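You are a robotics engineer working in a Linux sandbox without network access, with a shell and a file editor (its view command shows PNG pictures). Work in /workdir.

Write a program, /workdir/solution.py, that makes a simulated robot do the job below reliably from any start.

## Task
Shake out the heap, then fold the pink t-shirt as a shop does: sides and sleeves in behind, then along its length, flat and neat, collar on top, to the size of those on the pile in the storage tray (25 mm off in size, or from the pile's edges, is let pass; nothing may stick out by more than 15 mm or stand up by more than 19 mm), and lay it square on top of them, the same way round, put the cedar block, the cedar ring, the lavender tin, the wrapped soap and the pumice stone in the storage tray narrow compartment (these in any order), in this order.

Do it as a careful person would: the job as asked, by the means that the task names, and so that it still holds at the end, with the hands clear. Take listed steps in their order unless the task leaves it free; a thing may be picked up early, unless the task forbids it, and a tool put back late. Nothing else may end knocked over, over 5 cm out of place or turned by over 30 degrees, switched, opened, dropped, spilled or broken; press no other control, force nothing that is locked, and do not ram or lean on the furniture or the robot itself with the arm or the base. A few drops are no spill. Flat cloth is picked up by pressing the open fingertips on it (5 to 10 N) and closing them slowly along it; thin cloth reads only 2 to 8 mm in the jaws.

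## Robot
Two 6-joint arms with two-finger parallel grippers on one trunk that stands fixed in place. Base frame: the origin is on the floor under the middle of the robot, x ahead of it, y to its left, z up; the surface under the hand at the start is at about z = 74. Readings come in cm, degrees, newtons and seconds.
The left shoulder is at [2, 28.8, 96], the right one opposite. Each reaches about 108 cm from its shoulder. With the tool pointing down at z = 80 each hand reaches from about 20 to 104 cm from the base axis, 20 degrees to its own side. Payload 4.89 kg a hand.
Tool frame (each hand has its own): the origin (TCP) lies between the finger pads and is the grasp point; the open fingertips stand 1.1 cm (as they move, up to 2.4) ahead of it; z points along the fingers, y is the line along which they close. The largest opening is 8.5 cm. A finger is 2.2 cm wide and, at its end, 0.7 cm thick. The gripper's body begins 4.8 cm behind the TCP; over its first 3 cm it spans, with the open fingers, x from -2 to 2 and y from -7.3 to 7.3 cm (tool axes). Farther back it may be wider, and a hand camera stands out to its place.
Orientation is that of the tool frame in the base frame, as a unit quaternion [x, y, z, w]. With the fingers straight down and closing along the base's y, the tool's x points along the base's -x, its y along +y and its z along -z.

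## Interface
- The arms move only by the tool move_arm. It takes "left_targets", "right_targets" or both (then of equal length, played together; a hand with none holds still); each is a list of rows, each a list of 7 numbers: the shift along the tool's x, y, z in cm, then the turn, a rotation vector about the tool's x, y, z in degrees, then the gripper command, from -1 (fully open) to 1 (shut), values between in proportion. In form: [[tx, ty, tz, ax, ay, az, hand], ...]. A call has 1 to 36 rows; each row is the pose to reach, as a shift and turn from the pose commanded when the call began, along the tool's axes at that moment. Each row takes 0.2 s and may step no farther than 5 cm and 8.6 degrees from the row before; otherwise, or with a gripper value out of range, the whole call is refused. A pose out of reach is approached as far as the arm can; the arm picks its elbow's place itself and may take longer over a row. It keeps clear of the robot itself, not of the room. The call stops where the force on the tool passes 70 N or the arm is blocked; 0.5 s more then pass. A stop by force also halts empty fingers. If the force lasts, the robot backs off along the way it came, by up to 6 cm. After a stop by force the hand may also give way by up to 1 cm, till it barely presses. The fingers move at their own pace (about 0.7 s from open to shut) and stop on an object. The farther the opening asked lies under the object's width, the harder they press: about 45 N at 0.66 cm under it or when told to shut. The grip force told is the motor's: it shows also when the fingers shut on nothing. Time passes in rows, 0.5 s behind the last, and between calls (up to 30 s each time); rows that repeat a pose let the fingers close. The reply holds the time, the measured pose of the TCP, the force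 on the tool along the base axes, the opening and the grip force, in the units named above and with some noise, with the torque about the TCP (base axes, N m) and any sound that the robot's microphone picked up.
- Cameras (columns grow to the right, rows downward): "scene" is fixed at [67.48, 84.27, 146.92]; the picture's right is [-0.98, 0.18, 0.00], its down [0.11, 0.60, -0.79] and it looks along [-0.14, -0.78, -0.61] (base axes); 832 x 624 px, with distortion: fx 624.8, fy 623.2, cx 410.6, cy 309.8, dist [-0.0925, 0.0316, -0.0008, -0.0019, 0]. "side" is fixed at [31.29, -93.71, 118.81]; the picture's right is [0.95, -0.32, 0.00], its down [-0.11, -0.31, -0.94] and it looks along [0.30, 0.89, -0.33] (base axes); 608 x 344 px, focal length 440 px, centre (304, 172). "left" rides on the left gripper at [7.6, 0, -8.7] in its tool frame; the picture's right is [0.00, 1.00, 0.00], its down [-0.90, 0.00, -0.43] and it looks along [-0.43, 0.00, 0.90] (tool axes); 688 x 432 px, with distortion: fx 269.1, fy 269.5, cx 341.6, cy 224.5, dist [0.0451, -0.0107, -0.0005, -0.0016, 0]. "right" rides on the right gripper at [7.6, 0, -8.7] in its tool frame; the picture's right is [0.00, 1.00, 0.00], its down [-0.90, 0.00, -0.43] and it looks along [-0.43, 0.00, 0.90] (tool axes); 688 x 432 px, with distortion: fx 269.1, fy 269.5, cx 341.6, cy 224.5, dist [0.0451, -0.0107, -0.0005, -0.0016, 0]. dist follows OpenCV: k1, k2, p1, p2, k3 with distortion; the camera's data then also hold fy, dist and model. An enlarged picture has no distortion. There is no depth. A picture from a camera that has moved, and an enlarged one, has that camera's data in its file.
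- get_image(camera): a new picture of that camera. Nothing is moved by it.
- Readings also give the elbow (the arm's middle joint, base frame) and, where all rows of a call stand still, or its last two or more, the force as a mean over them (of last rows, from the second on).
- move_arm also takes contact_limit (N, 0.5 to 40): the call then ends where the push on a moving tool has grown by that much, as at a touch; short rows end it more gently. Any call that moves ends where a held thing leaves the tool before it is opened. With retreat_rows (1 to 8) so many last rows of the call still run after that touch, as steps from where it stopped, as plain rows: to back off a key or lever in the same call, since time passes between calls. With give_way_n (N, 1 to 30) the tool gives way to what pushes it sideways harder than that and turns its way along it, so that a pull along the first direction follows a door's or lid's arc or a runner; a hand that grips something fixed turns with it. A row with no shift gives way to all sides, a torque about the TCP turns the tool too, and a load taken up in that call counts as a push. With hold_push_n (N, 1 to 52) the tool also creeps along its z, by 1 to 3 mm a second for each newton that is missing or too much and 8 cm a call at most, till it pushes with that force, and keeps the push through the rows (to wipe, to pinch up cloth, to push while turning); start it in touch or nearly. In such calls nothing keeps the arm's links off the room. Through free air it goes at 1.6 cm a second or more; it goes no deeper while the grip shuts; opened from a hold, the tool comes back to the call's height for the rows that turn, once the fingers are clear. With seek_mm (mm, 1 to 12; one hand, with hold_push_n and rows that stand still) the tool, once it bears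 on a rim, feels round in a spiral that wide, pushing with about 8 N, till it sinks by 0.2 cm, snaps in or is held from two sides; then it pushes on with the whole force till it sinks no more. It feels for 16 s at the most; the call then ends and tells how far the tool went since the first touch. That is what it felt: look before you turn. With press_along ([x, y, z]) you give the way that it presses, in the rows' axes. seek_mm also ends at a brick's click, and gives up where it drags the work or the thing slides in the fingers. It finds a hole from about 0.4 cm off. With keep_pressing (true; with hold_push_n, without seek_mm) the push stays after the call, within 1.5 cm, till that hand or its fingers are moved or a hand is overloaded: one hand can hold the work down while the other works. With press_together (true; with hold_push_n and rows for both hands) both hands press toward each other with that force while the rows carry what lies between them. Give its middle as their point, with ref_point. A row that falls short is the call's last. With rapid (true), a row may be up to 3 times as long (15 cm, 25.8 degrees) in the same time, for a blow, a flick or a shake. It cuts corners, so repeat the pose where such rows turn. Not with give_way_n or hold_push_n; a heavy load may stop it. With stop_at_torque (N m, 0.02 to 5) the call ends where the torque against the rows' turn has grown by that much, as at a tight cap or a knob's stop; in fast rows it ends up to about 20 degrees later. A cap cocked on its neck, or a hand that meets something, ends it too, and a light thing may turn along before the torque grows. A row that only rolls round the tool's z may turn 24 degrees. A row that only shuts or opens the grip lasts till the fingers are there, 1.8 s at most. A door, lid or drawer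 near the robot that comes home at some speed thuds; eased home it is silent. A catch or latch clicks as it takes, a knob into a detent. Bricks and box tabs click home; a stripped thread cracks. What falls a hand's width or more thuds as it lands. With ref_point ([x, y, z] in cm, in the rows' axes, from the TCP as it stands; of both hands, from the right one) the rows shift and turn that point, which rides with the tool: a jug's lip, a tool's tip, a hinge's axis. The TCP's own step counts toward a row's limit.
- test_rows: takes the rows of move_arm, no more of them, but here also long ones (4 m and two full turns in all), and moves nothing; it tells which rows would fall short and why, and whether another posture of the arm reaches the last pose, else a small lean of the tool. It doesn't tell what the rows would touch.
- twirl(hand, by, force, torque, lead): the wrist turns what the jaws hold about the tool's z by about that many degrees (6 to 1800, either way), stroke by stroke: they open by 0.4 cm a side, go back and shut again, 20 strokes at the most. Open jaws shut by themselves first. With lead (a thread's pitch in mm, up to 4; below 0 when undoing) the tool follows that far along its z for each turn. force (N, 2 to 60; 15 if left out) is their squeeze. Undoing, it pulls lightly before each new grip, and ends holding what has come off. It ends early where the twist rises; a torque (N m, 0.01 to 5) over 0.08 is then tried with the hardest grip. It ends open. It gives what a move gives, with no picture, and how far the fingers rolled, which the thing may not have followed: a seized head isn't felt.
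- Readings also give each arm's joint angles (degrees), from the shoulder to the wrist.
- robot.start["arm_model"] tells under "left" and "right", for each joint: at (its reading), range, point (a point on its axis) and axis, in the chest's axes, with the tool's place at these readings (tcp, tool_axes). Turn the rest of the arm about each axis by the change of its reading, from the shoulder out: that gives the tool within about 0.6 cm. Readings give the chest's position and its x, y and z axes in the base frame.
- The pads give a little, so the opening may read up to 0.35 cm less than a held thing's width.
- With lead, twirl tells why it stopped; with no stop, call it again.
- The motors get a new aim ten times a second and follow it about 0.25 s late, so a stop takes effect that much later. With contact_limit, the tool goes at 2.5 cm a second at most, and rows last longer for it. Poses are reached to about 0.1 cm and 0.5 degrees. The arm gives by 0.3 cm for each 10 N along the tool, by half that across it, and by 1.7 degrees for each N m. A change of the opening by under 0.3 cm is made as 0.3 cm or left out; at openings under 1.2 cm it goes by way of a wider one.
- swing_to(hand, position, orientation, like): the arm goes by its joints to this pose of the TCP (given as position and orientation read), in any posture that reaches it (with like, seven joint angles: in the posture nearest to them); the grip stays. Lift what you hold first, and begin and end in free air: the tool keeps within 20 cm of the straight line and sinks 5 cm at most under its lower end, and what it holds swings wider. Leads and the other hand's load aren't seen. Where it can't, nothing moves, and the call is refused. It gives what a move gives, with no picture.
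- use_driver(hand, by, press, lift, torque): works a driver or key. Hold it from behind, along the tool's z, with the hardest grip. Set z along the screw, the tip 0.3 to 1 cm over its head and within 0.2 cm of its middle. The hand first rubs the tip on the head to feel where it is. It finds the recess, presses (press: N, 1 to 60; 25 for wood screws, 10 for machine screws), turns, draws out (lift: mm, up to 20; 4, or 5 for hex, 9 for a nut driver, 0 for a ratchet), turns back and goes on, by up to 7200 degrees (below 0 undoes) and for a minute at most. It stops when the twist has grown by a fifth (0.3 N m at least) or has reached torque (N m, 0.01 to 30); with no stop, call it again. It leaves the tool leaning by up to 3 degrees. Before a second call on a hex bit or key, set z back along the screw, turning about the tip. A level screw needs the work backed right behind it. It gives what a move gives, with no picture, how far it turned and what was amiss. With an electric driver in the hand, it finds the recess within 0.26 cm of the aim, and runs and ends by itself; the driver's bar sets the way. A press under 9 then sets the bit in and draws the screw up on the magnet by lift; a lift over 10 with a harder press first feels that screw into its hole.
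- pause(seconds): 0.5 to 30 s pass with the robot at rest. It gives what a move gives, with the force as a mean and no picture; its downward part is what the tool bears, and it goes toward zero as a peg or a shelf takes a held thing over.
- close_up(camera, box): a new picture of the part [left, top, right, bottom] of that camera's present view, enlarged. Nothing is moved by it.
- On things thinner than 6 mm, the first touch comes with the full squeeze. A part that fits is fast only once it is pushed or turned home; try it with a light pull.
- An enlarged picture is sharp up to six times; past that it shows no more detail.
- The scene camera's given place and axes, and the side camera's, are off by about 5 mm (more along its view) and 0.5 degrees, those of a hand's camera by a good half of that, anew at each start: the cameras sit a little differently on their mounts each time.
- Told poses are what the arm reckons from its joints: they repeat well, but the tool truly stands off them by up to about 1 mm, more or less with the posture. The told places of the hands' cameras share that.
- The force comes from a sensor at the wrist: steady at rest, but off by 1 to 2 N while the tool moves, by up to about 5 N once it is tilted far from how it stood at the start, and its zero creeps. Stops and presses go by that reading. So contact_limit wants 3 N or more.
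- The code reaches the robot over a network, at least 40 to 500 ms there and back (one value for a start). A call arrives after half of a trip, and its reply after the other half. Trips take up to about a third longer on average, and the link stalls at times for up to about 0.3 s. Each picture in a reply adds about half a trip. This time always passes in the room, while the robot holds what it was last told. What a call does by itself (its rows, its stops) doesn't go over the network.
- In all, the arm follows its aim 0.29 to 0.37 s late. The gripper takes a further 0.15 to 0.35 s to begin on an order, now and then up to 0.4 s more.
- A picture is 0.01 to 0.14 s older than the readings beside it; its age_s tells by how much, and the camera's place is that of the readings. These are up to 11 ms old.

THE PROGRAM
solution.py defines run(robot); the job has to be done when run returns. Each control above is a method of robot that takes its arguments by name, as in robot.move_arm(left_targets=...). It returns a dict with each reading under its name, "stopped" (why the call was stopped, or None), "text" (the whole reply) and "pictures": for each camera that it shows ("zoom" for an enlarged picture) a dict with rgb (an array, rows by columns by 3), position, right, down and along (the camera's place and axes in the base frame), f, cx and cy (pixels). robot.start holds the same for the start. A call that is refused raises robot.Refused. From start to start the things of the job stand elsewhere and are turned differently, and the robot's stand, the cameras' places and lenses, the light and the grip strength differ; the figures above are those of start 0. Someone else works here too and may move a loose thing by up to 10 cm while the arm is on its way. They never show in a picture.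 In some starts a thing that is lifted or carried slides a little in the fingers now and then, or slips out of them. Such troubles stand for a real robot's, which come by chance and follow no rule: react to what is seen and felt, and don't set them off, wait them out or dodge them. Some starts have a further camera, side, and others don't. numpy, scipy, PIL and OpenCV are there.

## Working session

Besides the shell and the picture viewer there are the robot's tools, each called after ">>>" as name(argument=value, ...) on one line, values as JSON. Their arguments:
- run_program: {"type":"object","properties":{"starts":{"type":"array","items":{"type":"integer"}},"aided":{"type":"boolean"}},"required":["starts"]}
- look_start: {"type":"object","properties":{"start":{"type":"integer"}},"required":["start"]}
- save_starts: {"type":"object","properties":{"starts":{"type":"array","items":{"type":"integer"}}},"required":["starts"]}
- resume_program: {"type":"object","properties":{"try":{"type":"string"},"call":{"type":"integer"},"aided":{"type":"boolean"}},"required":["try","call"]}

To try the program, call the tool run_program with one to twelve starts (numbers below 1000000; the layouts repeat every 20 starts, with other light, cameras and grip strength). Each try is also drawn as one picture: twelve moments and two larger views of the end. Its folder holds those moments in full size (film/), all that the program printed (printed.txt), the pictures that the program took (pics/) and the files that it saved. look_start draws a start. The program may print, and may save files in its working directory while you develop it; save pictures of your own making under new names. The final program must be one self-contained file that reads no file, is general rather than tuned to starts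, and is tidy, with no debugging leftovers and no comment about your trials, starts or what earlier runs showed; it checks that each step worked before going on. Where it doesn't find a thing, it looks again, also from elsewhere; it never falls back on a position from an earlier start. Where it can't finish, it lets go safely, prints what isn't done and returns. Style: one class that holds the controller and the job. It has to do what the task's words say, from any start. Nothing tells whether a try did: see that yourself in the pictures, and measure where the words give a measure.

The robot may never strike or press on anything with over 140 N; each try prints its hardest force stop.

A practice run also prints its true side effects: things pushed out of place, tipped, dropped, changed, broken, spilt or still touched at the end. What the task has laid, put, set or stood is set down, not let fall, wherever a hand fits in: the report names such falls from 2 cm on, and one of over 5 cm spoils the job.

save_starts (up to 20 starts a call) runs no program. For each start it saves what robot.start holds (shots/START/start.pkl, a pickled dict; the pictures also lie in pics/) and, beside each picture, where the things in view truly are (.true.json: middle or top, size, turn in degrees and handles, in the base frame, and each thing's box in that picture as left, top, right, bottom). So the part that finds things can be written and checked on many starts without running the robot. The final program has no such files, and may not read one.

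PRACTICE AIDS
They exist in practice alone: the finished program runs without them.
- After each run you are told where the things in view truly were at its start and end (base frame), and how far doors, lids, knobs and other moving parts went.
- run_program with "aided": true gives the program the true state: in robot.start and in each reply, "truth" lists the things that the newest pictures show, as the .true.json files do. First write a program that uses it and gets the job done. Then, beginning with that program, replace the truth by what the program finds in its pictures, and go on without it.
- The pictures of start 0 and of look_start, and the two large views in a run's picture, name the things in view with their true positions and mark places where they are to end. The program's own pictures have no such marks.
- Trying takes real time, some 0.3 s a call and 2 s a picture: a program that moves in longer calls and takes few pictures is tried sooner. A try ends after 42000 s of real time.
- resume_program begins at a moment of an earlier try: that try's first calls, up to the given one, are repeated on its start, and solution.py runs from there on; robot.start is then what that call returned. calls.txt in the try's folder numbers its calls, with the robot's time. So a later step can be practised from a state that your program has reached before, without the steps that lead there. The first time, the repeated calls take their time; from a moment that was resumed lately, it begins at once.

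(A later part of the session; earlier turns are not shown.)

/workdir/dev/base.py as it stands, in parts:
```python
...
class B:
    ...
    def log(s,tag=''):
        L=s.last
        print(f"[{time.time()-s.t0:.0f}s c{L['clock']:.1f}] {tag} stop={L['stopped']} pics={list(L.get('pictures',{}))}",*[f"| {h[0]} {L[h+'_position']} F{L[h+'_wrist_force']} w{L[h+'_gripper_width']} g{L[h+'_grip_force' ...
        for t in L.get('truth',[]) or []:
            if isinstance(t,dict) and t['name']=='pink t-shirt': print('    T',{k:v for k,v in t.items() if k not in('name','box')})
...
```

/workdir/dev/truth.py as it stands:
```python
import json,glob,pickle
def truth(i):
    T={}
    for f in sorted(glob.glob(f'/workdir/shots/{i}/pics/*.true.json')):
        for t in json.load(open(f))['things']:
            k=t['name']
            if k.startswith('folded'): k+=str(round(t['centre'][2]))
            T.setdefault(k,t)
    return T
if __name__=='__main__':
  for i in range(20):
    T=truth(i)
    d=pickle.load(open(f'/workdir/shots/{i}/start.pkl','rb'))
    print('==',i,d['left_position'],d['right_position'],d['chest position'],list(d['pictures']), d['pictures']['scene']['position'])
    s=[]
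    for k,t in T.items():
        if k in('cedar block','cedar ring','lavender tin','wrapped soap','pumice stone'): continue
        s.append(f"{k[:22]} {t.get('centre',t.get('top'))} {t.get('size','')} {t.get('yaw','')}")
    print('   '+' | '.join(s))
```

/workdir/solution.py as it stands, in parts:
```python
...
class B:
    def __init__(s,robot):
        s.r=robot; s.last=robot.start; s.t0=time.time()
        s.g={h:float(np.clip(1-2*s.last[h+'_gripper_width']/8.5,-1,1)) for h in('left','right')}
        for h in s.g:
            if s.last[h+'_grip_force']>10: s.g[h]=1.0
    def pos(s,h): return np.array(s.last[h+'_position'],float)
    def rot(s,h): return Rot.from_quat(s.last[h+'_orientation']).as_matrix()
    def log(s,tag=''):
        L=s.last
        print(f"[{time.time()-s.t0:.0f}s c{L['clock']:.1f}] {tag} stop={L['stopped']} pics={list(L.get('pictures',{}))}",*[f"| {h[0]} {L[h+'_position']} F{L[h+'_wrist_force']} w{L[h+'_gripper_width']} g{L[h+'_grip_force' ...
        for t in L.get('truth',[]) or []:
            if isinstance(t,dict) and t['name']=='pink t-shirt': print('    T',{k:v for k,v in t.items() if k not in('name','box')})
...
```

```bash
cd /workdir; grep -H "^T[01]" runs/*/printed.txt; cat runs/003*/printed.txt | cut -c1-600
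```

```text
runs/003_start11/printed.txt:T0 1798407784.430458
runs/003_start11/printed.txt:T1 1798407799.4332693
runs/003_start13/printed.txt:T0 1798407788.8331213
runs/003_start13/printed.txt:T1 1798407802.2816818
runs/003_start14/printed.txt:T0 1798407790.0862072
runs/003_start14/printed.txt:T1 1798407803.8937576
runs/003_start15/printed.txt:T0 1798407789.1807566
runs/003_start15/printed.txt:T1 1798407803.8242161
runs/003_start17/printed.txt:T0 1798407869.527327
runs/003_start17/printed.txt:T1 1798407883.2944906
runs/003_start18/printed.txt:T0 1798407869.8966887
runs/003_start18/printed.txt:T1 1798407883.136725
runs/003_start19/printed.txt:T0 1798407859.8932557
runs/003_start19/printed.txt:T1 1798407871.4856038
runs/003_start2/printed.txt:T0 1798407868.2982635
runs/003_start2/printed.txt:T1 1798407881.7573152
runs/003_start3/printed.txt:T0 1798407868.6508915
runs/003_start3/printed.txt:T1 1798407882.3501203
runs/003_start4/printed.txt:T0 1798407790.1912544
runs/003_start4/printed.txt:T1 1798407807.1570818
runs/003_start6/printed.txt:T0 1798407863.9896464
runs/003_start6/printed.txt:T1 1798407875.6576147
runs/003_start7/printed.txt:T0 1798407789.7995656
runs/003_start7/printed.txt:T1 1798407803.3220787
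T0 1798407784.430458
[5s c2.0] above stop=None pics=[] | l [58.0, 28.03, 128.0] F[-0.5, -0.2, -0.5] w8.53 g0.1 | r [55.0, -39.95, 125.05] F[0.3, 0.2, -0.7] w8.53 g0.0
{'position': array([ 47.39, -39.97, 133.78]), 'right': array([ 0.002 ,  1.    , -0.0013]), 'down': array([ 0.9028, -0.0013,  0.43  ]), 'along': array([ 0.43  , -0.0021, -0.9028]), 'f': 459.1, 'cx': 339.1, 'cy': 372.6, 'age_s': 0.056, 'rgb': (433, 688, 3)}
T1 1798407799.4332693
T0 1798407788.8331213
[6s c2.3] above stop=None pics=[] | l [57.92, 28.03, 128.0] F[0.0, 0.0, 0.0] w8.53 g0.1 | r [54.96, -40.02, 124.96] F[0.0, -0.4, -1.1] w8.53 g0.0
{'position': array([ 47.29, -40.06, 133.69]), 'right': array([-6.e-04,  1.e+00,  1.e-04]), 'down': array([9.024e-01, 5.000e-04, 4.309e-01]), 'along': array([ 4.309e-01,  3.000e-04, -9.024e-01]), 'f': 459.1, 'cx': 339.1, 'cy': 372.6, 'age_s': 0.042, 'rgb': (433, 688, 3)}
T1 1798407802.2816818
T0 1798407790.0862072
[5s c2.2] above stop=None pics=[] | l [57.98, 27.95, 127.99] F[0.2, 0.1, 0.3] w8.53 g0.1 | r [54.98, -39.97, 124.99] F[0.2, 0.3, -0.2] w8.53 g0.1
{'position': array([ 47.28, -39.94, 133.76]), 'right': array([-2.3e-03,  1.0e+00,  3.0e-04]), 'down': array([0.9031, 0.002 , 0.4295]), 'along': array([ 0.4295,  0.0013, -0.9031]), 'f': 459.1, 'cx': 339.1, 'cy': 372.6, 'age_s': 0.139, 'rgb': (433, 688, 3)}
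T1 1798407803.8937576
T0 1798407789.1807566
[5s c1.9] above stop=None pics=[] | l [58.04, 28.01, 128.02] F[-0.2, 0.0, -0.8] w8.53 g0.1 | r [54.97, -39.94, 124.98] F[0.1, 0.4, -0.8] w8.53 g0.1
{'position': array([ 47.37, -39.89, 133.7 ]), 'right': array([-0.0012,  1.    , -0.0013]), 'down': array([0.902 , 0.0017, 0.4317]), 'along': array([ 4.317e-01, -6.000e-04, -9.020e-01]), 'f': 459.1, 'cx': 339.1, 'cy': 372.6, 'age_s': 0.093, 'rgb': (433, 688, 3)}
T1 1798407803.8242161
T0 1798407869.527327
[5s c2.2] above stop=None pics=[] | l [57.96, 27.98, 127.99] F[-0.1, 0.2, -0.4] w8.51 g0.0 | r [54.96, -39.98, 124.99] F[-0.1, 0.0, -0.5] w8.51 g0.1
{'position': array([ 47.28, -40.  , 133.75]), 'right': array([1.3e-03, 1.0e+00, 6.0e-04]), 'down': array([ 0.9027, -0.0014,  0.4303]), 'along': array([ 0.4303, -0.    , -0.9027]), 'f': 459.1, 'cx': 339.1, 'cy': 372.6, 'age_s': 0.034, 'rgb': (433, 688, 3)}
T1 1798407883.2944906
T0 1798407869.8966887
[5s c1.8] above stop=None pics=[] | l [57.99, 28.0, 128.03] F[0.5, -0.4, -0.6] w8.51 g0.0 | r [54.98, -40.0, 125.02] F[-0.1, 0.7, -0.4] w8.51 g0.0
{'position': array([ 47.39, -39.99, 133.76]), 'right': array([-7.e-04,  1.e+00,  7.e-04]), 'down': array([9.025e-01, 3.000e-04, 4.307e-01]), 'along': array([ 0.4307,  0.001 , -0.9025]), 'f': 459.1, 'cx': 339.1, 'cy': 372.6, 'age_s': 0.039, 'rgb': (433, 688, 3)}
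T1 1798407883.136725
T0 1798407859.8932557
[4s c2.4] above stop=None pics=[] | l [57.96, 28.0, 128.04] F[-0.4, 0.2, -0.6] w8.51 g0.0 | r [55.03, -40.01, 124.95] F[0.4, 0.0, -0.7] w8.51 g0.0
{'position': array([ 47.39, -39.97, 133.74]), 'right': array([9.0e-04, 1.0e+00, 1.8e-03]), 'down': array([ 0.9027, -0.0016,  0.4302]), 'along': array([ 0.4302,  0.0013, -0.9027]), 'f': 459.1, 'cx': 339.1, 'cy': 372.6, 'age_s': 0.037, 'rgb': (433, 688, 3)}
T1 1798407871.4856038
T0 1798407868.2982635
[5s c2.4] above stop=None pics=[] | l [57.99, 28.02, 127.96] F[0.1, 0.0, 0.1] w8.51 g0.0 | r [54.97, -39.96, 125.0] F[-0.1, -0.2, 0.0] w8.51 g0.0
{'position': array([ 47.32, -39.92, 133.76]), 'right': array([-8.0e-04,  1.0e+00, -1.7e-03]), 'down': array([0.9022, 0.0015, 0.4313]), 'along': array([ 0.4313, -0.0012, -0.9022]), 'f': 459.1, 'cx': 339.1, 'cy': 372.6, 'age_s': 0.034, 'rgb': (433, 688, 3)}
T1 1798407881.7573152
T0 1798407868.6508915
[5s c1.9] above stop=None pics=[] | l [57.99, 27.99, 127.97] F[-0.2, 0.0, -1.1] w8.53 g0.1 | r [54.98, -39.99, 124.98] F[-0.4, 0.1, -0.6] w8.53 g0.1
{'position': array([ 47.32, -39.98, 133.73]), 'right': array([ 1.1e-03,  1.0e+00, -7.0e-04]), 'down': array([ 9.023e-01, -7.000e-04,  4.311e-01]), 'along': array([ 0.4311, -0.0011, -0.9023]), 'f': 459.1, 'cx': 339.1, 'cy': 372.6, 'age_s': 0.047, 'rgb': (433, 688, 3)}
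T1 1798407882.3501203
T0 1798407790.1912544
[5s c2.2] above stop=None pics=[] | l [58.0, 28.03, 128.04] F[0.1, 0.1, -0.1] w8.51 g0.1 | r [54.98, -40.02, 124.97] F[0.0, 0.2, 0.4] w8.51 g0.1
{'position': array([ 47.33, -40.02, 133.75]), 'right': array([0.0023, 1.    , 0.0021]), 'down': array([ 0.9042, -0.003 ,  0.4271]), 'along': array([ 4.271e-01,  9.000e-04, -9.042e-01]), 'f': 459.1, 'cx': 339.1, 'cy': 372.6, 'age_s': 0.05, 'rgb': (433, 688, 3)}
T1 1798407807.1570818
T0 1798407863.9896464
[3s c1.8] above stop=None pics=[] | l [57.95, 28.02, 128.03] F[0.5, 0.1, -0.2] w8.53 g0.0 | r [54.99, -40.0, 124.99] F[0.3, 0.0, -0.4] w8.53 g0.0
{'position': array([ 47.35, -40.  , 133.74]), 'right': array([ 3.e-04,  1.e+00, -5.e-04]), 'down': array([ 0.9025, -0.    ,  0.4308]), 'along': array([ 4.308e-01, -6.000e-04, -9.025e-01]), 'f': 459.1, 'cx': 339.1, 'cy': 372.6, 'age_s': 0.092, 'rgb': (433, 688, 3)}
T1 1798407875.6576147
T0 1798407789.7995656
[6s c2.4] above stop=None pics=[] | l [57.99, 28.03, 127.97] F[0.0, -0.3, -0.4] w8.51 g0.0 | r [55.03, -39.99, 124.98] F[-0.1, 0.0, 0.0] w8.51 g0.0
{'position': array([ 47.4 , -39.94, 133.7 ]), 'right': array([1.1e-03, 1.0e+00, 3.0e-04]), 'down': array([ 0.9017, -0.0011,  0.4323]), 'along': array([ 4.323e-01, -1.000e-04, -9.017e-01]), 'f': 459.1, 'cx': 339.1, 'cy': 372.6, 'age_s': 0.03, 'rgb': (433, 688, 3)}
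T1 1798407803.3220787
```

```bash
cd /workdir
cat > dev/vis.py <<'E'
import json, numpy as np, cv2
def load(p):
    p=p.replace('.png','')
    d=json.load(open(p+'.json')); d={k:(np.array(v,float) if isinstance(v,list) else v) for k,v in d.items()}
    d['rgb']=cv2.imread(p+'.png')[:,:,::-1].copy(); return d
def project(c,P):
    D=np.asarray(P,float)-c['position']; z=D@c['along']; zz=np.where(z>1e-3,z,1e-3); x=D@c['right']/zz; y=D@c['down']/zz
    ok=(z>1)&(x*x+y*y<2.6)
    if 'dist' in c and c['dist'] is not None:
        k1,k2,p1,p2,k3=c['dist']; r=x*x+y*y; s=1+r*(k1+r*(k2+r*k3))
        x,y=x*s+2*p1*x*y+p2*(r+2*x*x),y*s+p1*(r+2*y*y)+2*p2*x*y
    u=c['cx']+c['f']*x; v=c['cy']+c.get('fy',c['f'])*y
    return np.where(ok,u,-1e4),np.where(ok,v,-1e4)
def ortho(c,z=74,x=(10,115),y=(-105,75),res=.2):
    xs=np.arange(x[1],x[0],-res); ys=np.arange(y[1],y[0],-res)
    X,Y=np.meshgrid(xs,ys,indexing='ij'); u,v=project(c,np.stack([X,Y,np.full_like(X,z)],-1))
    return cv2.remap(c['rgb'],u.astype('f4'),v.astype('f4'),cv2.INTER_LINEAR)
def grid(im,x=(10,115),y=(-105,75),res=.2,step=10):
    im=im.copy()
    for a in range(int(np.ceil(x[0]/step))*step,int(x[1]),step):
        r=int((x[1]-a)/res); cv2.putText(im,str(a),(0,r),0,.4,(255,255,0),1)
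        for b in range(int(np.ceil(y[0]/step))*step,int(y[1]),step):
            cv2.drawMarker(im,(int((y[1]-b)/res),r),(0,255,255),0,5)
    for b in range(int(np.ceil(y[0]/step))*step,int(y[1]),step): cv2.putText(im,str(b),(int((y[1]-b)/res)-8,10),0,.4,(255,255,0),1)
    return im
def save(p,im): cv2.imwrite(p,np.ascontiguousarray(im[:,:,::-1]))
def tile(ims,cols,w=None):
    if w: ims=[cv2.resize(i,(w,int(i.shape[0]*w/i.shape[1])),interpolation=cv2.INTER_AREA) for i in ims]
    H=max(i.shape[0] for i in ims); W=max(i.shape[1] for i in ims); rows=-(-len(ims)//cols)
    o=np.zeros((rows*H,cols*W,3),'u1')
    for k,i in enumerate(ims): o[k//cols*H:k//cols*H+i.shape[0],k%cols*W:k%cols*W+i.shape[1]]=i
    return o
def label(im,t):
    im=np.ascontiguousarray(im).copy(); cv2.putText(im,str(t),(5,25),0,.8,(0,0,0),4); cv2.putText(im,str(t),(5,25),0,.8,(0,255,0),2); return im
E
ls runs/003_start7/pics; cd dev; python3 -c "
from vis import *
import glob
ims=[]
for s in (7,15):
    for cam in ('left','scene'):
        f=sorted(glob.glob(f'../runs/003_start{s}/pics/*_{cam}.png'))[-1]
        ims.append(grid(ortho(load(f))))
save('o.png',tile(ims,2))
"
```

```text
000_left.json
000_left.png
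000_right.json
000_right.png
000_scene.json
000_scene.png
000_side.json
000_side.png
002_left.json
002_left.png
003_right.json
003_right.png
004_scene.json
004_scene.png
005_zoom.json
005_zoom.png
```

View /workdir/dev/o.png

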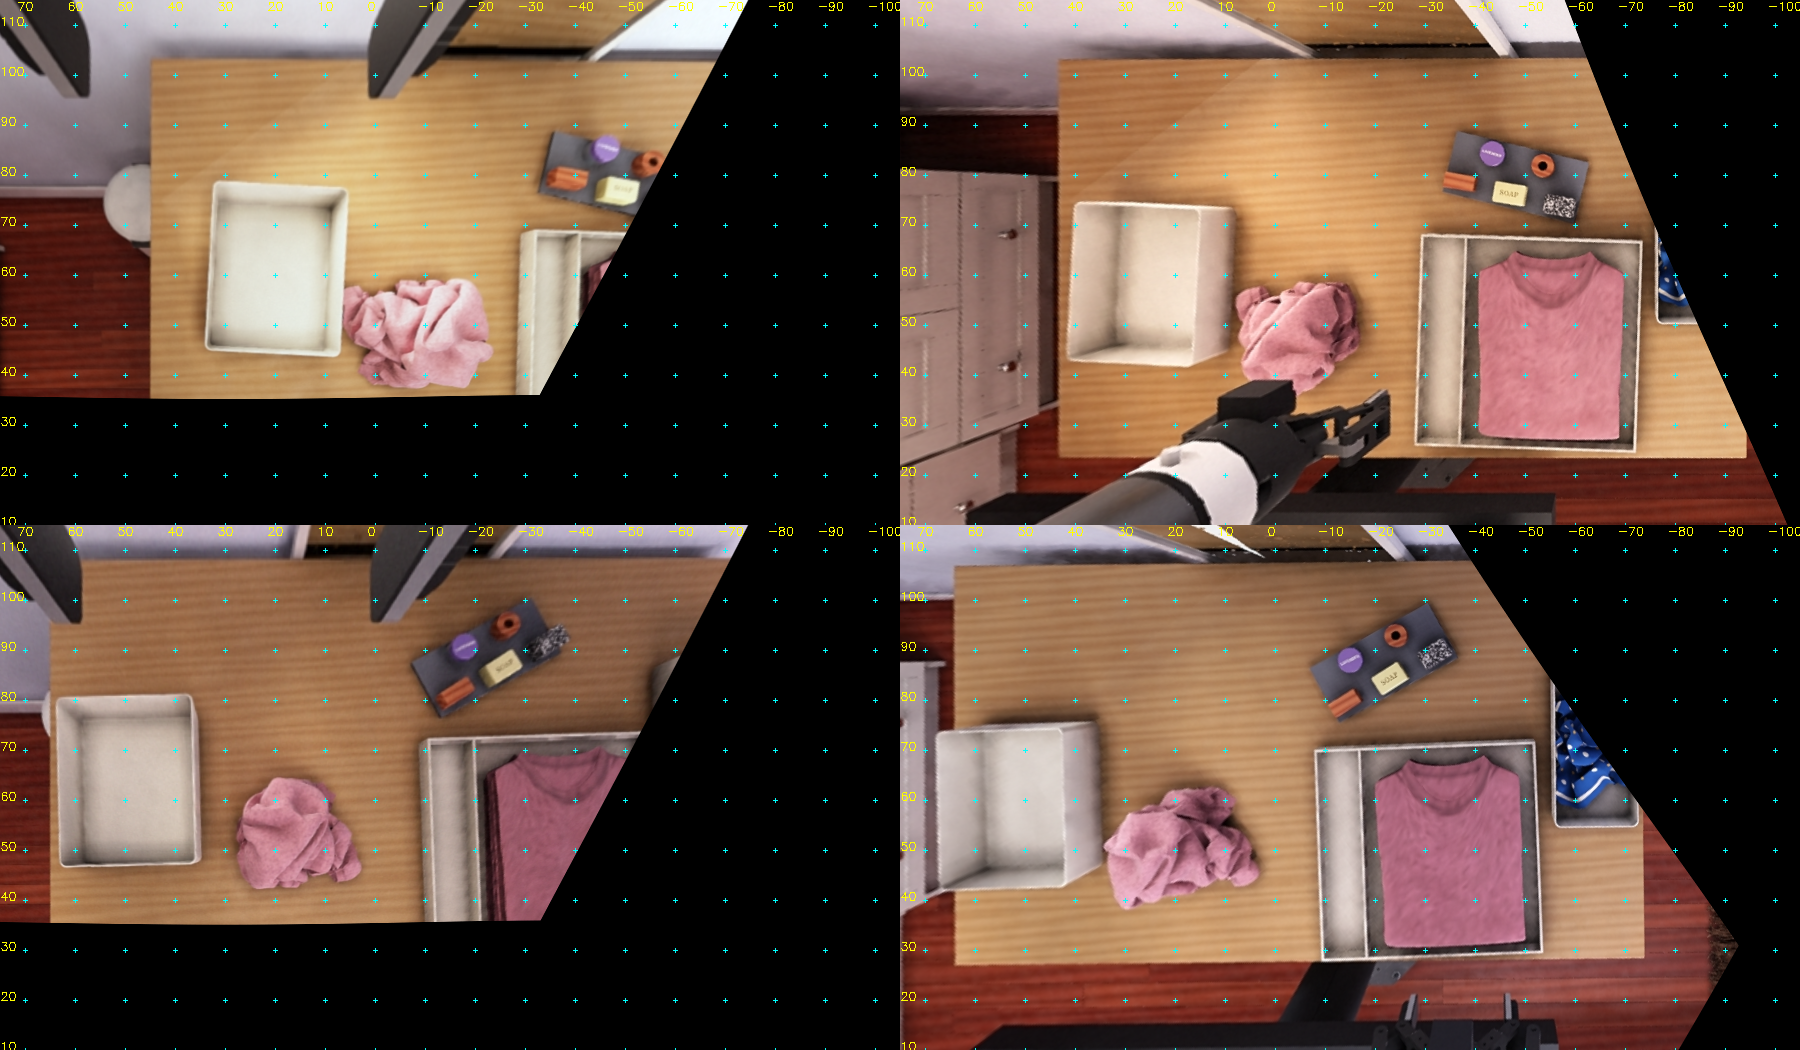

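```bash
cd /workdir/dev; cat > col.py <<'E'
from vis import *
from truth import truth
def samp(c,P,r):
    g=np.array([[a,b,0] for a in np.linspace(-r,r,15) for b in np.linspace(-r,r,15)])+P
    u,v=project(c,g); H,W=c['rgb'].shape[:2]; k=(u>0)&(u<W-1)&(v>0)&(v<H-1)
    if k.mean()<.9: return None
    return np.median(c['rgb'][v[k].astype(int),u[k].astype(int)],0)
def uv(p): return '     --      ' if p is None else f'{np.log(p[0]/p[1]):5.2f} {np.log(p[2]/p[1]):5.2f} {p[1]:3.0f}'
for i in range(20):
    T=truth(i); h=np.array(T['pink t-shirt']['centre']); tr=T['storage tray narrow compartment']['top']; pl=T['folded pink t-shirt77']['centre']
    out=[]
    for cam in('left','right','scene'):
        c=load(f'../shots/{i}/pics/000_{cam}.png')
        out.append(cam[0]+': '+' |'.join(uv(samp(c,P,r)) for P,r in((np.array(pl)+[5,0,1] if cam!='left' else h+[0,0,5],4),([h[0]+25,h[1]-10,74],4),(np.array(tr)+[10,0,0],2))))
    print(f'{i:2}','  '.join(out))
E
python3 col.py
```

```text
 0 l:  0.33  0.11 158 | 0.21 -0.38 165 | 0.03 -0.04 201  r:  0.55  0.11 112 | 0.24 -0.31 190 | 0.11 -0.08 201  s:  0.45  0.13 107 | 0.26 -0.42 146 | 0.07 -0.07 175
 1 l:      --       | 0.22 -0.33 176 | 0.05 -0.03 215  r:  0.37  0.15 133 | 0.12 -0.21 192 | 0.01 -0.02 202  s:  0.04  0.02  53 | 0.23 -0.35 158 | 0.04 -0.07 203
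 2 l:  0.36  0.08 154 | 0.14 -0.42 149 | 0.06 -0.06 216  r:  0.37  0.14 132 | 0.06 -0.27 150 | 0.02 -0.02 201  s:  0.40  0.12 140 | 0.22 -0.33 161 | 0.04 -0.05 210
 3 l:  0.41  0.18 126 | 0.26 -0.34 142 | 0.03 -0.01 203  r:  0.49  0.18 108 | 0.23 -0.29 149 | 0.06 -0.05 184  s:  0.37  0.20 115 | 0.25 -0.32 128 | 0.04 -0.01 161
 4 l:  0.29  0.11 189 | 0.21 -0.31 173 |     --        r:  0.38  0.15 162 | 0.18 -0.22 209 | 0.03 -0.02 244  s:  0.30  0.17 147 | 0.19 -0.29 165 | 0.00 -0.00 203
 5 l:  0.41  0.14 109 | 0.28 -0.37 106 | 0.01 -0.05 142  r:  0.47  0.22  68 | 0.19 -0.28 107 |-0.01 -0.02 128  s:  0.54  0.15  82 | 0.32 -0.41 117 | 0.07 -0.08 148
 6 l:  0.34  0.09 148 | 0.08 -0.01  79 | 0.05 -0.05 199  r:  0.48  0.17 111 | 0.19 -0.22 165 | 0.07 -0.03 177  s:  0.43  0.15 124 | 0.25 -0.37 158 | 0.06 -0.05 202
 7 l:  0.27  0.05 162 | 0.23 -0.44 158 | 0.04 -0.09 196  r:  0.47  0.08 126 | 0.23 -0.33 170 | 0.09 -0.11 187  s:  0.49  0.06 118 | 0.30 -0.44 164 | 0.12 -0.12 191
 8 l:  0.28  0.06 192 | 0.27 -0.27 185 | 0.07 -0.05 236  r:  0.36  0.15 158 | 0.09 -0.15 229 | 0.03 -0.01 235  s:  0.48  0.19 110 | 0.23 -0.31 157 | 0.06 -0.03 180
 9 l:  0.55  0.10 105 | 0.41 -0.43 114 | 0.16 -0.08 163  r:  0.53  0.16 107 | 0.29 -0.32 137 | 0.10 -0.03 176  s:  0.53  0.11 101 | 0.39 -0.44 110 | 0.14 -0.09 158
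10 l:  0.48  0.06 106 | 0.39 -0.49  95 | 0.13 -0.12 127  r:  0.58  0.12  70 | 0.35 -0.37  96 | 0.10 -0.13 125  s:  0.57  0.12  81 | 0.40 -0.48  99 | 0.14 -0.12 126
11 l:  0.42  0.21 116 | 0.26 -0.33 126 | 0.04  0.02 169  r:      --       | 0.23 -0.27 163 | 0.07 -0.04 198  s:  0.47  0.17 104 | 0.30 -0.39 130 | 0.07 -0.05 204
12 l:  0.44  0.12 113 | 0.29 -0.42 126 | 0.08 -0.06 165  r:  0.55  0.14 104 | 0.23 -0.24 170 | 0.12 -0.07 180  s:  0.44  0.15 109 | 0.25 -0.40 144 | 0.04 -0.07 203
13 l:  0.36  0.12 145 | 0.24 -0.30 150 | 0.04 -0.02 184  r:  0.41  0.25 108 | 0.16 -0.23 140 |-0.02  0.02 170  s:  0.44  0.20 120 | 0.24 -0.32 149 | 0.05 -0.01 181
14 l:  0.36  0.13 132 | 0.22 -0.37 145 | 0.01 -0.02 200  r:  0.37  0.17 142 | 0.16 -0.24 183 |-0.00 -0.00 223  s:  0.44  0.17 135 | 0.24 -0.33 161 | 0.05 -0.02 216
15 l:  0.44  0.11 127 | 0.34 -0.38 120 | 0.11 -0.04 167  r:  0.53  0.18 126 | 0.26 -0.29 185 | 0.08 -0.04 233  s:  0.52  0.20 102 | 0.26 -0.34 143 | 0.08 -0.02 191
16 l:      --       | 0.28 -0.42 147 | 0.07 -0.08 194  r:  0.36  0.16 121 | 0.14 -0.31 167 |-0.04 -0.03 212  s:  0.49  0.14  99 | 0.26 -0.40 136 | 0.05 -0.06 181
17 l:  0.21  0.12 206 | 0.27 -0.33 190 | 0.03 -0.02 247  r:  0.53  0.21  97 | 0.26 -0.29 140 | 0.08 -0.02 173  s:  0.48  0.20 106 | 0.29 -0.35 137 | 0.09 -0.02 173
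18 l:  0.56  0.13  90 | 0.41 -0.43  94 | 0.12 -0.07 143  r:  0.63  0.12  88 | 0.37 -0.35  99 | 0.16 -0.11 158  s:  0.62  0.10  85 | 0.46 -0.47  88 | 0.19 -0.13 134
19 l:  0.31  0.12 170 | 0.24 -0.33 159 | 0.04 -0.02 209  r:  0.44  0.18 115 | 0.23 -0.33 138 | 0.04 -0.06 177  s:  0.47  0.21  96 | 0.24 -0.27 118 | 0.03 -0.02 149
```

```bash
cd /workdir/dev; cat > kin.py <<'E'
import numpy as np
from scipy.spatial.transform import Rotation as Rot
def ik(hand,p,R):
    """returns (q, points, problem)"""
    p=np.array(p,float); R=np.array(R,float)
    if hand=='right':
        M=np.diag([1,-1,1.]); p=M@p; R=M@R@M
    b=np.array([6,42,96.]); w=p-R[:,2]*24.2-b; D=np.hypot(w[0],w[1]); bad=[]
    if D<13.5: return None,None,'axis'
    phi=np.arctan2(w[1],w[0])+np.arcsin(13.4/D)
    f=np.array([np.cos(phi),np.sin(phi),0]); l=np.array([-f[1],f[0],0]); z=R[:,2]
    a=np.cross(z,l); s=np.linalg.norm(a); a=a/max(s,1e-9)
    q6=np.degrees(np.arccos(np.clip(-z@l,-1,1)))
    w1=w-10*a; r,h=w1@f,w1[2]; d=np.hypot(r,h)
    c=(d*d-42.5**2-39.2**2)/(2*42.5*39.2)
    if c>np.cos(np.radians(2)): bad.append(f'reach+{d-81.68:.1f}')
    q4=np.arccos(np.clip(c,-1,1)); q2=np.arctan2(r,h)-np.arctan2(39.2*np.sin(q4),42.5+39.2*np.cos(q4))
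    q5=np.degrees(q2+q4-np.arctan2(a@f,a[2]))+90
    if q5>300: q5-=360
    q7=np.degrees(np.arctan2(-R[:,0]@np.cross(-z,a),-R[:,0]@a))
    q=np.array([-np.degrees(phi),np.degrees(q2),np.degrees(q4),q5,q6,q7])
    for i,(lo,hi) in enumerate([(-170,170),(-95,112),(0,164),(-66,273),(12,168),(-175,175)]):
        if not lo<=q[i]<=hi: bad.append(f'q{i}={q[i]:.0f}')
    e=b+42.5*(np.sin(q2)*f+np.cos(q2)*np.array([0,0,1.])); W1=b+r*f+np.array([0,0,h])
    pts=np.array([b-13.8*l,e-13.8*l,e,W1,W1-13.4*l,b+w,p-R[:,2]*8,p])
    if hand=='right': pts=pts*[1,-1,1]
    return q,pts,' '.join(bad)
RAD=np.array([6,6,5,5,5,4.8,2.5])
def gap(A,B):
    t=np.linspace(0,1,9)[None,:,None]
    a=(A[:-1,None]*(1-t)+A[1:,None]*t).reshape(-1,3); b=(B[:-1,None]*(1-t)+B[1:,None]*t).reshape(-1,3); r=np.repeat(RAD,9)
    return (np.linalg.norm(a[:,None]-b[None],axis=2)-r[:,None]-r[None]).min()
if __name__=='__main__':
    R=Rot.from_quat([0,1,0,0]).as_matrix()
    print(ik('left',[54.5,13.38,108.55],R)[0],ik('right',[57.82,-43.97,102.72],R)[0])
E
python3 kin.py
cat > mock.py <<'E'
import sys,pickle,os,numpy as np,cv2
from scipy.spatial.transform import Rotation as Rot
from scipy.spatial import Delaunay
from scipy.sparse import csr_matrix,csgraph
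sys.path.insert(0,'/workdir/dev')
from kin import ik,gap
from truth import truth
from vis import project
HALF=[(25,0),(25,45),(34,41),(41,56),(23,67),(9,71),(0,68)]
class Cloth:
    def __init__(s,c,rng):
        O=np.array(HALF+[(-x,y) for x,y in HALF[-2::-1]],float); P=[]
        for a,b in zip(O,np.roll(O,-1,0)):
            n=max(1,round(np.linalg.norm(b-a)/3)); P+=[a+(b-a)*i/n for i in range(n)]
        Of=O.astype('f4')
        P+=[(x+1.5*(j%2),y) for j,y in enumerate(np.arange(0,75,2.6)) for x in np.arange(-45,45,3) if cv2.pointPolygonTest(Of,(float(x+1.5*(j%2)),float(y)),True)>1.6]
        s.uv=U=np.array(P,float); T=Delaunay(U).simplices
        s.T=T=np.array([t for t in T if cv2.pointPolygonTest(Of,tuple(map(float,U[t].mean(0))),True)>.2])
        E={}
        for t in T:
            for i in range(3): E.setdefault(tuple(sorted((t[i],t[(i+1)%3]))),[]).append(t[(i+2)%3])
        e=np.array(list(E)); bnd=np.array([v for v in E.values() if len(v)==2]); s.E=np.vstack([e,bnd]); s.k=np.r_[np.ones(len(e)),np.full(len(bnd),.02)]
        s.L=np.linalg.norm(U[s.E[:,0]]-U[s.E[:,1]],axis=1); n=len(U); m=len(s.E)
        s.A=csr_matrix((np.r_[np.ones(m),-np.ones(m)],(np.r_[np.arange(m),np.arange(m)],s.E.T.ravel())),(m,n)); s.At=s.A.T.tocsr()
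        D=np.linalg.norm(U[:,None]-U[None],axis=2); s.G=csgraph.shortest_path(csr_matrix(np.where(D<8,D,0)))
        s.own=[np.argmin(np.linalg.norm(U-q,axis=1)) for q in[(-25,0),(25,0),(-HALF[3][0],HALF[3][1]),HALF[3],HALF[-1]]]
        X=U-U.mean(0)
        for i in range(7):
            a=rng.uniform(0,6.3); d=np.array([np.cos(a),np.sin(a)]); t=X@d; k=np.quantile(t,.65); X=X-2*np.maximum(t-k,0)[:,None]*d
        s.x=np.c_[X-X.mean(0)+c[:2],74.3+rng.uniform(0,2,n)]; s.v=np.zeros((n,3)); s.pin={}; s.lay=rng.uniform(0,.05,n)
    def step(s,poses,dt,box):
        if not s.pin and np.abs(s.v).max()<1: return
        s.v[:,2]-=981*dt; s.v*=1-2.0*dt; y=s.x+s.v*dt
        tg=[(i,poses[h][0]+o@poses[h][1].T) for h,(i,o) in s.pin.items()]
        for i,t in tg:
            d=y-t[0]; r=np.linalg.norm(d,axis=1)+1e-9; y-=d*(np.maximum(r-s.G[i[0]]-1,0)/r)[:,None]
        on=(s.x[:,0]>box[0])&(s.x[:,1]<box[1])&(s.x[:,2]>73)
        for it in range(10):
            d=s.A@y; r=np.sqrt((d*d).sum(1))+1e-9; y-=s.At@(d*(s.k*(1-s.L/r)*.25)[:,None])
            for i,t in tg: y[i]=t
        pen=np.where(on,np.maximum(74.3-y[:,2],0),0); y[:,2]+=pen
        m=y[:,:2]-s.x[:,:2]; r=np.linalg.norm(m,axis=1)+1e-9; y[:,:2]-=m*np.minimum(1,.8*pen/r)[:,None]
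        s.v=(y-s.x)/dt; s.x=y
def rect(c,size,yaw,z):
    a=np.radians(yaw); u=np.array([np.cos(a),np.sin(a)]); v=np.array([-u[1],u[0]])
    return np.array([[*(np.array(c[:2])+u*i*size[0]/2+v*j*size[1]/2),z] for i,j in((1,1),(1,-1),(-1,-1),(-1,1))])
class Robot:
    class Refused(Exception): pass
    def __init__(s,i,seed=0,out='/tmp/mock'):
        s.d=pickle.load(open(f'/workdir/shots/{i}/start.pkl','rb')); s.T=truth(i); s.t=0; s.out=out; os.makedirs(out,exist_ok=True); s.n=0
        s.P={h:(np.array(s.d[h+'_position']),Rot.from_quat(s.d[h+'_orientation']).as_matrix()) for h in('left','right')}; s.g={'left':-1,'right':-1}
        c=np.array(s.T['pink t-shirt']['centre']); s.c=Cloth(c,np.random.default_rng(seed+i))
        s.x0=23 if c[0]<51 else 28; s.y1=45+5*round((c[1]+(6.8 if abs(c[0]%5-4.3)<.2 else 2.2)*1)/5)-(0 if abs(c[0]%5-4.3)<.2 else 0)
        s.start=dict(s.d); s.start['truth']=s.truth(); s.warn=set(); s.frames=[]
    def truth(s):
        t=dict(s.T['pink t-shirt']); x=s.c.x; t.update(centre=x.mean(0).round(1).tolist(),own_corners=x[s.c.own[:4]].round(1).tolist(),neck=x[s.c.own[4]].round(1).tolist(),top_z=round(x[:,2].max(),1))
        return [t]+[v for k,v in s.T.items() if k!='pink t-shirt']
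    def read(s,stopped=None):
        r={'clock':s.t,'stopped':stopped,'text':'','pictures':{},'truth':s.truth()}
        F={h:np.zeros(3) for h in s.P}
        if len(s.c.pin)==2:
            d=s.P['left'][0]-s.P['right'][0]; n=np.linalg.norm(d); f=max(0,n-s.c.G[np.ix_(s.c.pin['left'][0],s.c.pin['right'][0])].min())*1.5
            F['left']=-d/n*f; F['right']=d/n*f
        for h,(p,R) in s.P.items():
            q=ik(h,p,R)[0]
            r.update({h+'_position':p.round(2).tolist(),h+'_orientation':Rot.from_matrix(R).as_quat().tolist(),h+'_wrist_force':F[h].round(1).tolist(),h+'_torque':[0,0,0],h+'_gripper_width':round(max((1-s.g[h])*4.25,.5*(h in s.c.pin)),2),h+'_grip_force':40*(s.g[h]>.9),h+'_joint angles':[0]*7 if q is None else [*q[:2],0,*q[2:]]})
        return r
    def move_arm(s,left_targets=None,right_targets=None,rapid=False,hold_push_n=None,contact_limit=None,**kw):
        tr={h:np.array(v,float) for h,v in(('left',left_targets),('right',right_targets)) if v is not None}; s.n+=1
        N={len(v) for v in tr.values()}; assert len(N)==1; N=N.pop(); assert 1<=N<=36
        P0=dict(s.P); k=3 if rapid else 1; seq={}
        for h,v in tr.items():
            assert v.shape[1]==7 and np.isfinite(v).all() and abs(v[:,6]).max()<=1
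            w=np.vstack([np.zeros(7),v]); Rs=Rot.from_rotvec(w[:,3:6],degrees=True)
            assert np.linalg.norm(np.diff(w[:,:3],axis=0),axis=1).max()<=5*k,'step'
            assert np.degrees((Rs[:-1].inv()*Rs[1:]).magnitude()).max()<=8.6*k,'turn'
            seq[h]=[(P0[h][0]+P0[h][1]@a[:3],P0[h][1]@r) for a,r in zip(w,Rs.as_matrix())]
            if hold_push_n: seq[h]=[(np.r_[p[:2],min(p[2],76.5)],R) for p,R in seq[h]]
        for i in range(N+2):
            j=min(i,N-1)
            for f in np.arange(1,21)/20:
                if i<N:
                    for h in tr: s.P[h]=(seq[h][j][0]*(1-f)+seq[h][j+1][0]*f,seq[h][j+1][1])
                s.c.step(s.P,.01,(s.x0,s.y1))
            for h in tr:
                g=tr[h][j,6]
                if g>.9>=s.g[h]:
                    o=(s.c.x-s.P[h][0])@s.P[h][1]; d=np.linalg.norm(o-[0,0,2],axis=1); idx=np.argsort(d)[:2]
                    if d[idx[0]]<3.5 or (s.P[h][0][2]<90 and np.hypot(*o[idx[0],:2])<3.5 and s.t<40): s.c.pin[h]=(idx,o[idx]*[1,0,0]+[0,0,1.5])
                if g<.7: s.c.pin.pop(h,None)
                s.g[h]=g
            S={h:ik(h,*s.P[h]) for h in s.P}
            w=[f'{h} {S[h][2]} at {s.P[h][0].round()}' for h in S if S[h][2]]
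            if all(v[1] is not None for v in S.values()):
                g=gap(S['left'][1],S['right'][1])
                if g<3: w.append(f'arms gap {g:.1f}')
                for h in S:
                    if S[h][1][:,0].max()>s.x0+77: w.append(f'{h} wall')
            for x in w:
                key=(s.n,x[:9])
                if key not in s.warn: s.warn.add(key); print(f'   !! call {s.n} row {i}:',x)
        s.t+=N*.2+.5
        s.frames.append(s.render(dict(position=np.array([0,25,190.]),right=np.array([0,-1.,0]),down=np.array([-.866,0,-.5]),along=np.array([.5,0,-.866]),f=200,cx=160,cy=130),(240,320),True))
        return s.read()
    def pause(s,seconds):
        for i in range(int(seconds*100)): s.c.step(s.P,.01,(s.x0,s.y1))
        s.t+=seconds; return s.read()
    def render(s,c,shape,arms=False):
        im=np.full((*shape,3),(190,185,205),'u1'); T=s.T
        def poly(Q,col,fine=8):
            Q=np.vstack([np.linspace(a,b,fine,endpoint=False) for a,b in zip(Q,np.roll(Q,-1,0))]); u,v=project(c,Q); k=u>-9e3
            if k.sum()>2: cv2.fillPoly(im,[(np.c_[u,v][k]*16).astype('i4')],col,shift=4)
        poly(rect((s.x0+40,s.y1-70),(80,140),0,74),(190,150,105),60)
        t=T['storage tray']; poly(rect(t['centre'],t['size'],t['yaw'],77),(200,195,188))
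        t=T['folded pink t-shirt77']; poly(rect(t['centre'],t['size'],t['yaw'],78.4),(185,115,132))
        u,v=project(c,s.c.x); Q=np.c_[u,v][s.c.T]; X=s.c.x[s.c.T]; n=np.cross(X[:,1]-X[:,0],X[:,2]-X[:,0]); n/=np.linalg.norm(n,axis=1)[:,None]+1e-9
        for i in np.argsort(-np.linalg.norm(X.mean(1)-c['position'],axis=1)):
            if Q[i].min()>-9e3:
                k=(.7+.3*abs(n[i,2]))*(1 if n[i]@c['along']<0 else .88); cv2.fillConvexPoly(im,(Q[i]*16).astype('i4'),(200*k,130*k,148*k),shift=4)
        if arms:
            for h in s.P:
                p=ik(h,*s.P[h])[1]
                if p is not None: u,v=project(c,p); cv2.polylines(im,[np.c_[u,v].astype('i4')],False,(0,0,0),2)
            cv2.putText(im,f'{s.n} {s.t:.0f}s',(3,14),0,.5,(0,0,0),1)
        return im
    def cam(s,camera):
        c=dict(s.d['pictures'][camera])
        if camera in s.P:
            p,R=s.P[camera]; c.update(position=p+R@[7.6,0,-8.7],right=R[:,1],down=R@[-.9027,0,-.4303],along=R@[-.4303,0,.9027])
        return c
    def get_image(s,camera):
        c=s.cam(camera); c['rgb']=s.render(c,c['rgb'].shape[:2]); s.t+=.2
        if camera in s.P:
            cv2.fillPoly(c['rgb'],[np.array([[0,380],[150,330],[215,270],[240,272],[235,330],[190,432],[0,432]]),np.array([[688,380],[535,330],[470,270],[442,272],[447,330],[495,432],[688,432]])],(30,30,30))
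        cv2.imwrite(f'{s.out}/{s.n:03}_{camera}.png',c['rgb'][:,:,::-1]); return {'pictures':{camera:c},'stopped':None}
    def close_up(s,camera,box):
        c=s.cam(camera); H,W=c['rgb'].shape[:2]; k=min(W/(box[2]-box[0]),W/(box[3]-box[1])); c.pop('dist',None); c.pop('fy',None)
        c.update(f=c['f']*k,cx=(c['cx']-box[0])*k,cy=(c['cy']-box[1])*k); c['rgb']=s.render(c,(int((box[3]-box[1])*k),int((box[2]-box[0])*k))); s.t+=.2
        return {'pictures':{'zoom':c},'stopped':None}
if __name__=='__main__':
    import runpy,shutil,traceback
    from vis import tile,save
    shutil.rmtree('/tmp/mock',ignore_errors=True)
    r=Robot(int(sys.argv[1]),int(sys.argv[2]) if len(sys.argv)>2 else 0); os.chdir('/tmp/mock')
    try: runpy.run_path('/workdir/solution.py')['run'](r)
    except Exception: traceback.print_exc()
    print('time',r.t); save('/workdir/dev/o.png',tile(r.frames[-36:],6))
E
cd ..; python3 - <<'E'
import sys; sys.path.insert(0,'dev')
from vis import *
from truth import truth
# table edges from the scene camera
for i in range(20):
    c=load(f'shots/{i}/pics/000_scene.png'); o=ortho(c,res=.5).astype(float)+1
    m=(np.log(o[...,2]/o[...,1])<-.17)&(np.log(o[...,0]/o[...,1])<.55)&(o[...,1]>50)
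    n,l,st,_=cv2.connectedComponentsWithStats(cv2.morphologyEx(m.astype('u1'),cv2.MORPH_OPEN,np.ones((5,5)))); k=1+st[1:,4].argmax(); m=l==k
    rows=np.where(m[:,40:160].sum(1)>25)[0]; cols=np.where(m[30:170].sum(0)>25)[0]; T=truth(i)
    print(i,'x',115-.5*rows.max(),115-.5*rows.min(),'yleft',75-.5*cols.min(),T['pink t-shirt']['centre'][:2],T['storage tray']['centre'][:2])
E
```

```text
[16.77951362  7.92970606 89.90506399 97.83477004 90.         16.77951362] [-17.15231006   3.53540787 103.52290492 107.05831279  90.
 -17.15231006]
0 x 24.5 103.5 yleft 54.0 [47.7, 7.8] [47.6, -40.5]
1 x 18.0 98.5 yleft 59.0 [42.7, 12.7] [43.7, -33.0]
2 x 28.5 107.5 yleft 49.0 [54.3, -1.8] [52.9, -46.9]
3 x 28.5 108.0 yleft 61.0 [52.7, 12.7] [52.5, -35.2]
4 x 29.5 108.0 yleft 50.0 [52.7, 2.8] [53.4, -45.9]
5 x 23.0 103.0 yleft 54.5 [49.3, 3.2] [47.8, -40.0]
6 x 28.5 108.0 yleft 60.5 [54.3, 8.2] [54.2, -34.1]
7 x 24.0 103.0 yleft 43.0 [49.3, -6.8] [47.3, -50.5]
8 x 29.5 109.5 yleft 50.0 [54.3, -1.8] [52.6, -45.5]
9 x 28.0 107.5 yleft 59.0 [54.3, 8.2] [53.2, -34.5]
10 x 23.5 103.0 yleft 54.5 [49.3, 3.2] [47.6, -40.9]
11 x 23.5 103.5 yleft 59.0 [49.3, 8.2] [46.0, -35.5]
12 x 27.0 107.5 yleft 49.0 [52.7, 2.8] [53.1, -43.5]
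13 x 24.5 104.0 yleft 49.5 [47.7, 2.8] [47.2, -44.6]
14 x 21.5 102.0 yleft 65.5 [49.3, 13.2] [47.2, -30.8]
15 x 27.5 107.0 yleft 64.0 [52.7, 17.7] [51.5, -30.8]
16 x 24.5 104.5 yleft 65.0 [47.7, 17.8] [47.7, -31.1]
17 x 22.5 103.5 yleft 54.5 [47.7, 7.7] [46.9, -40.8]
18 x 29.0 108.5 yleft 59.0 [54.3, 8.2] [52.1, -32.4]
19 x 28.0 103.0 yleft 46.0 [49.3, -6.8] [46.7, -47.5]
```

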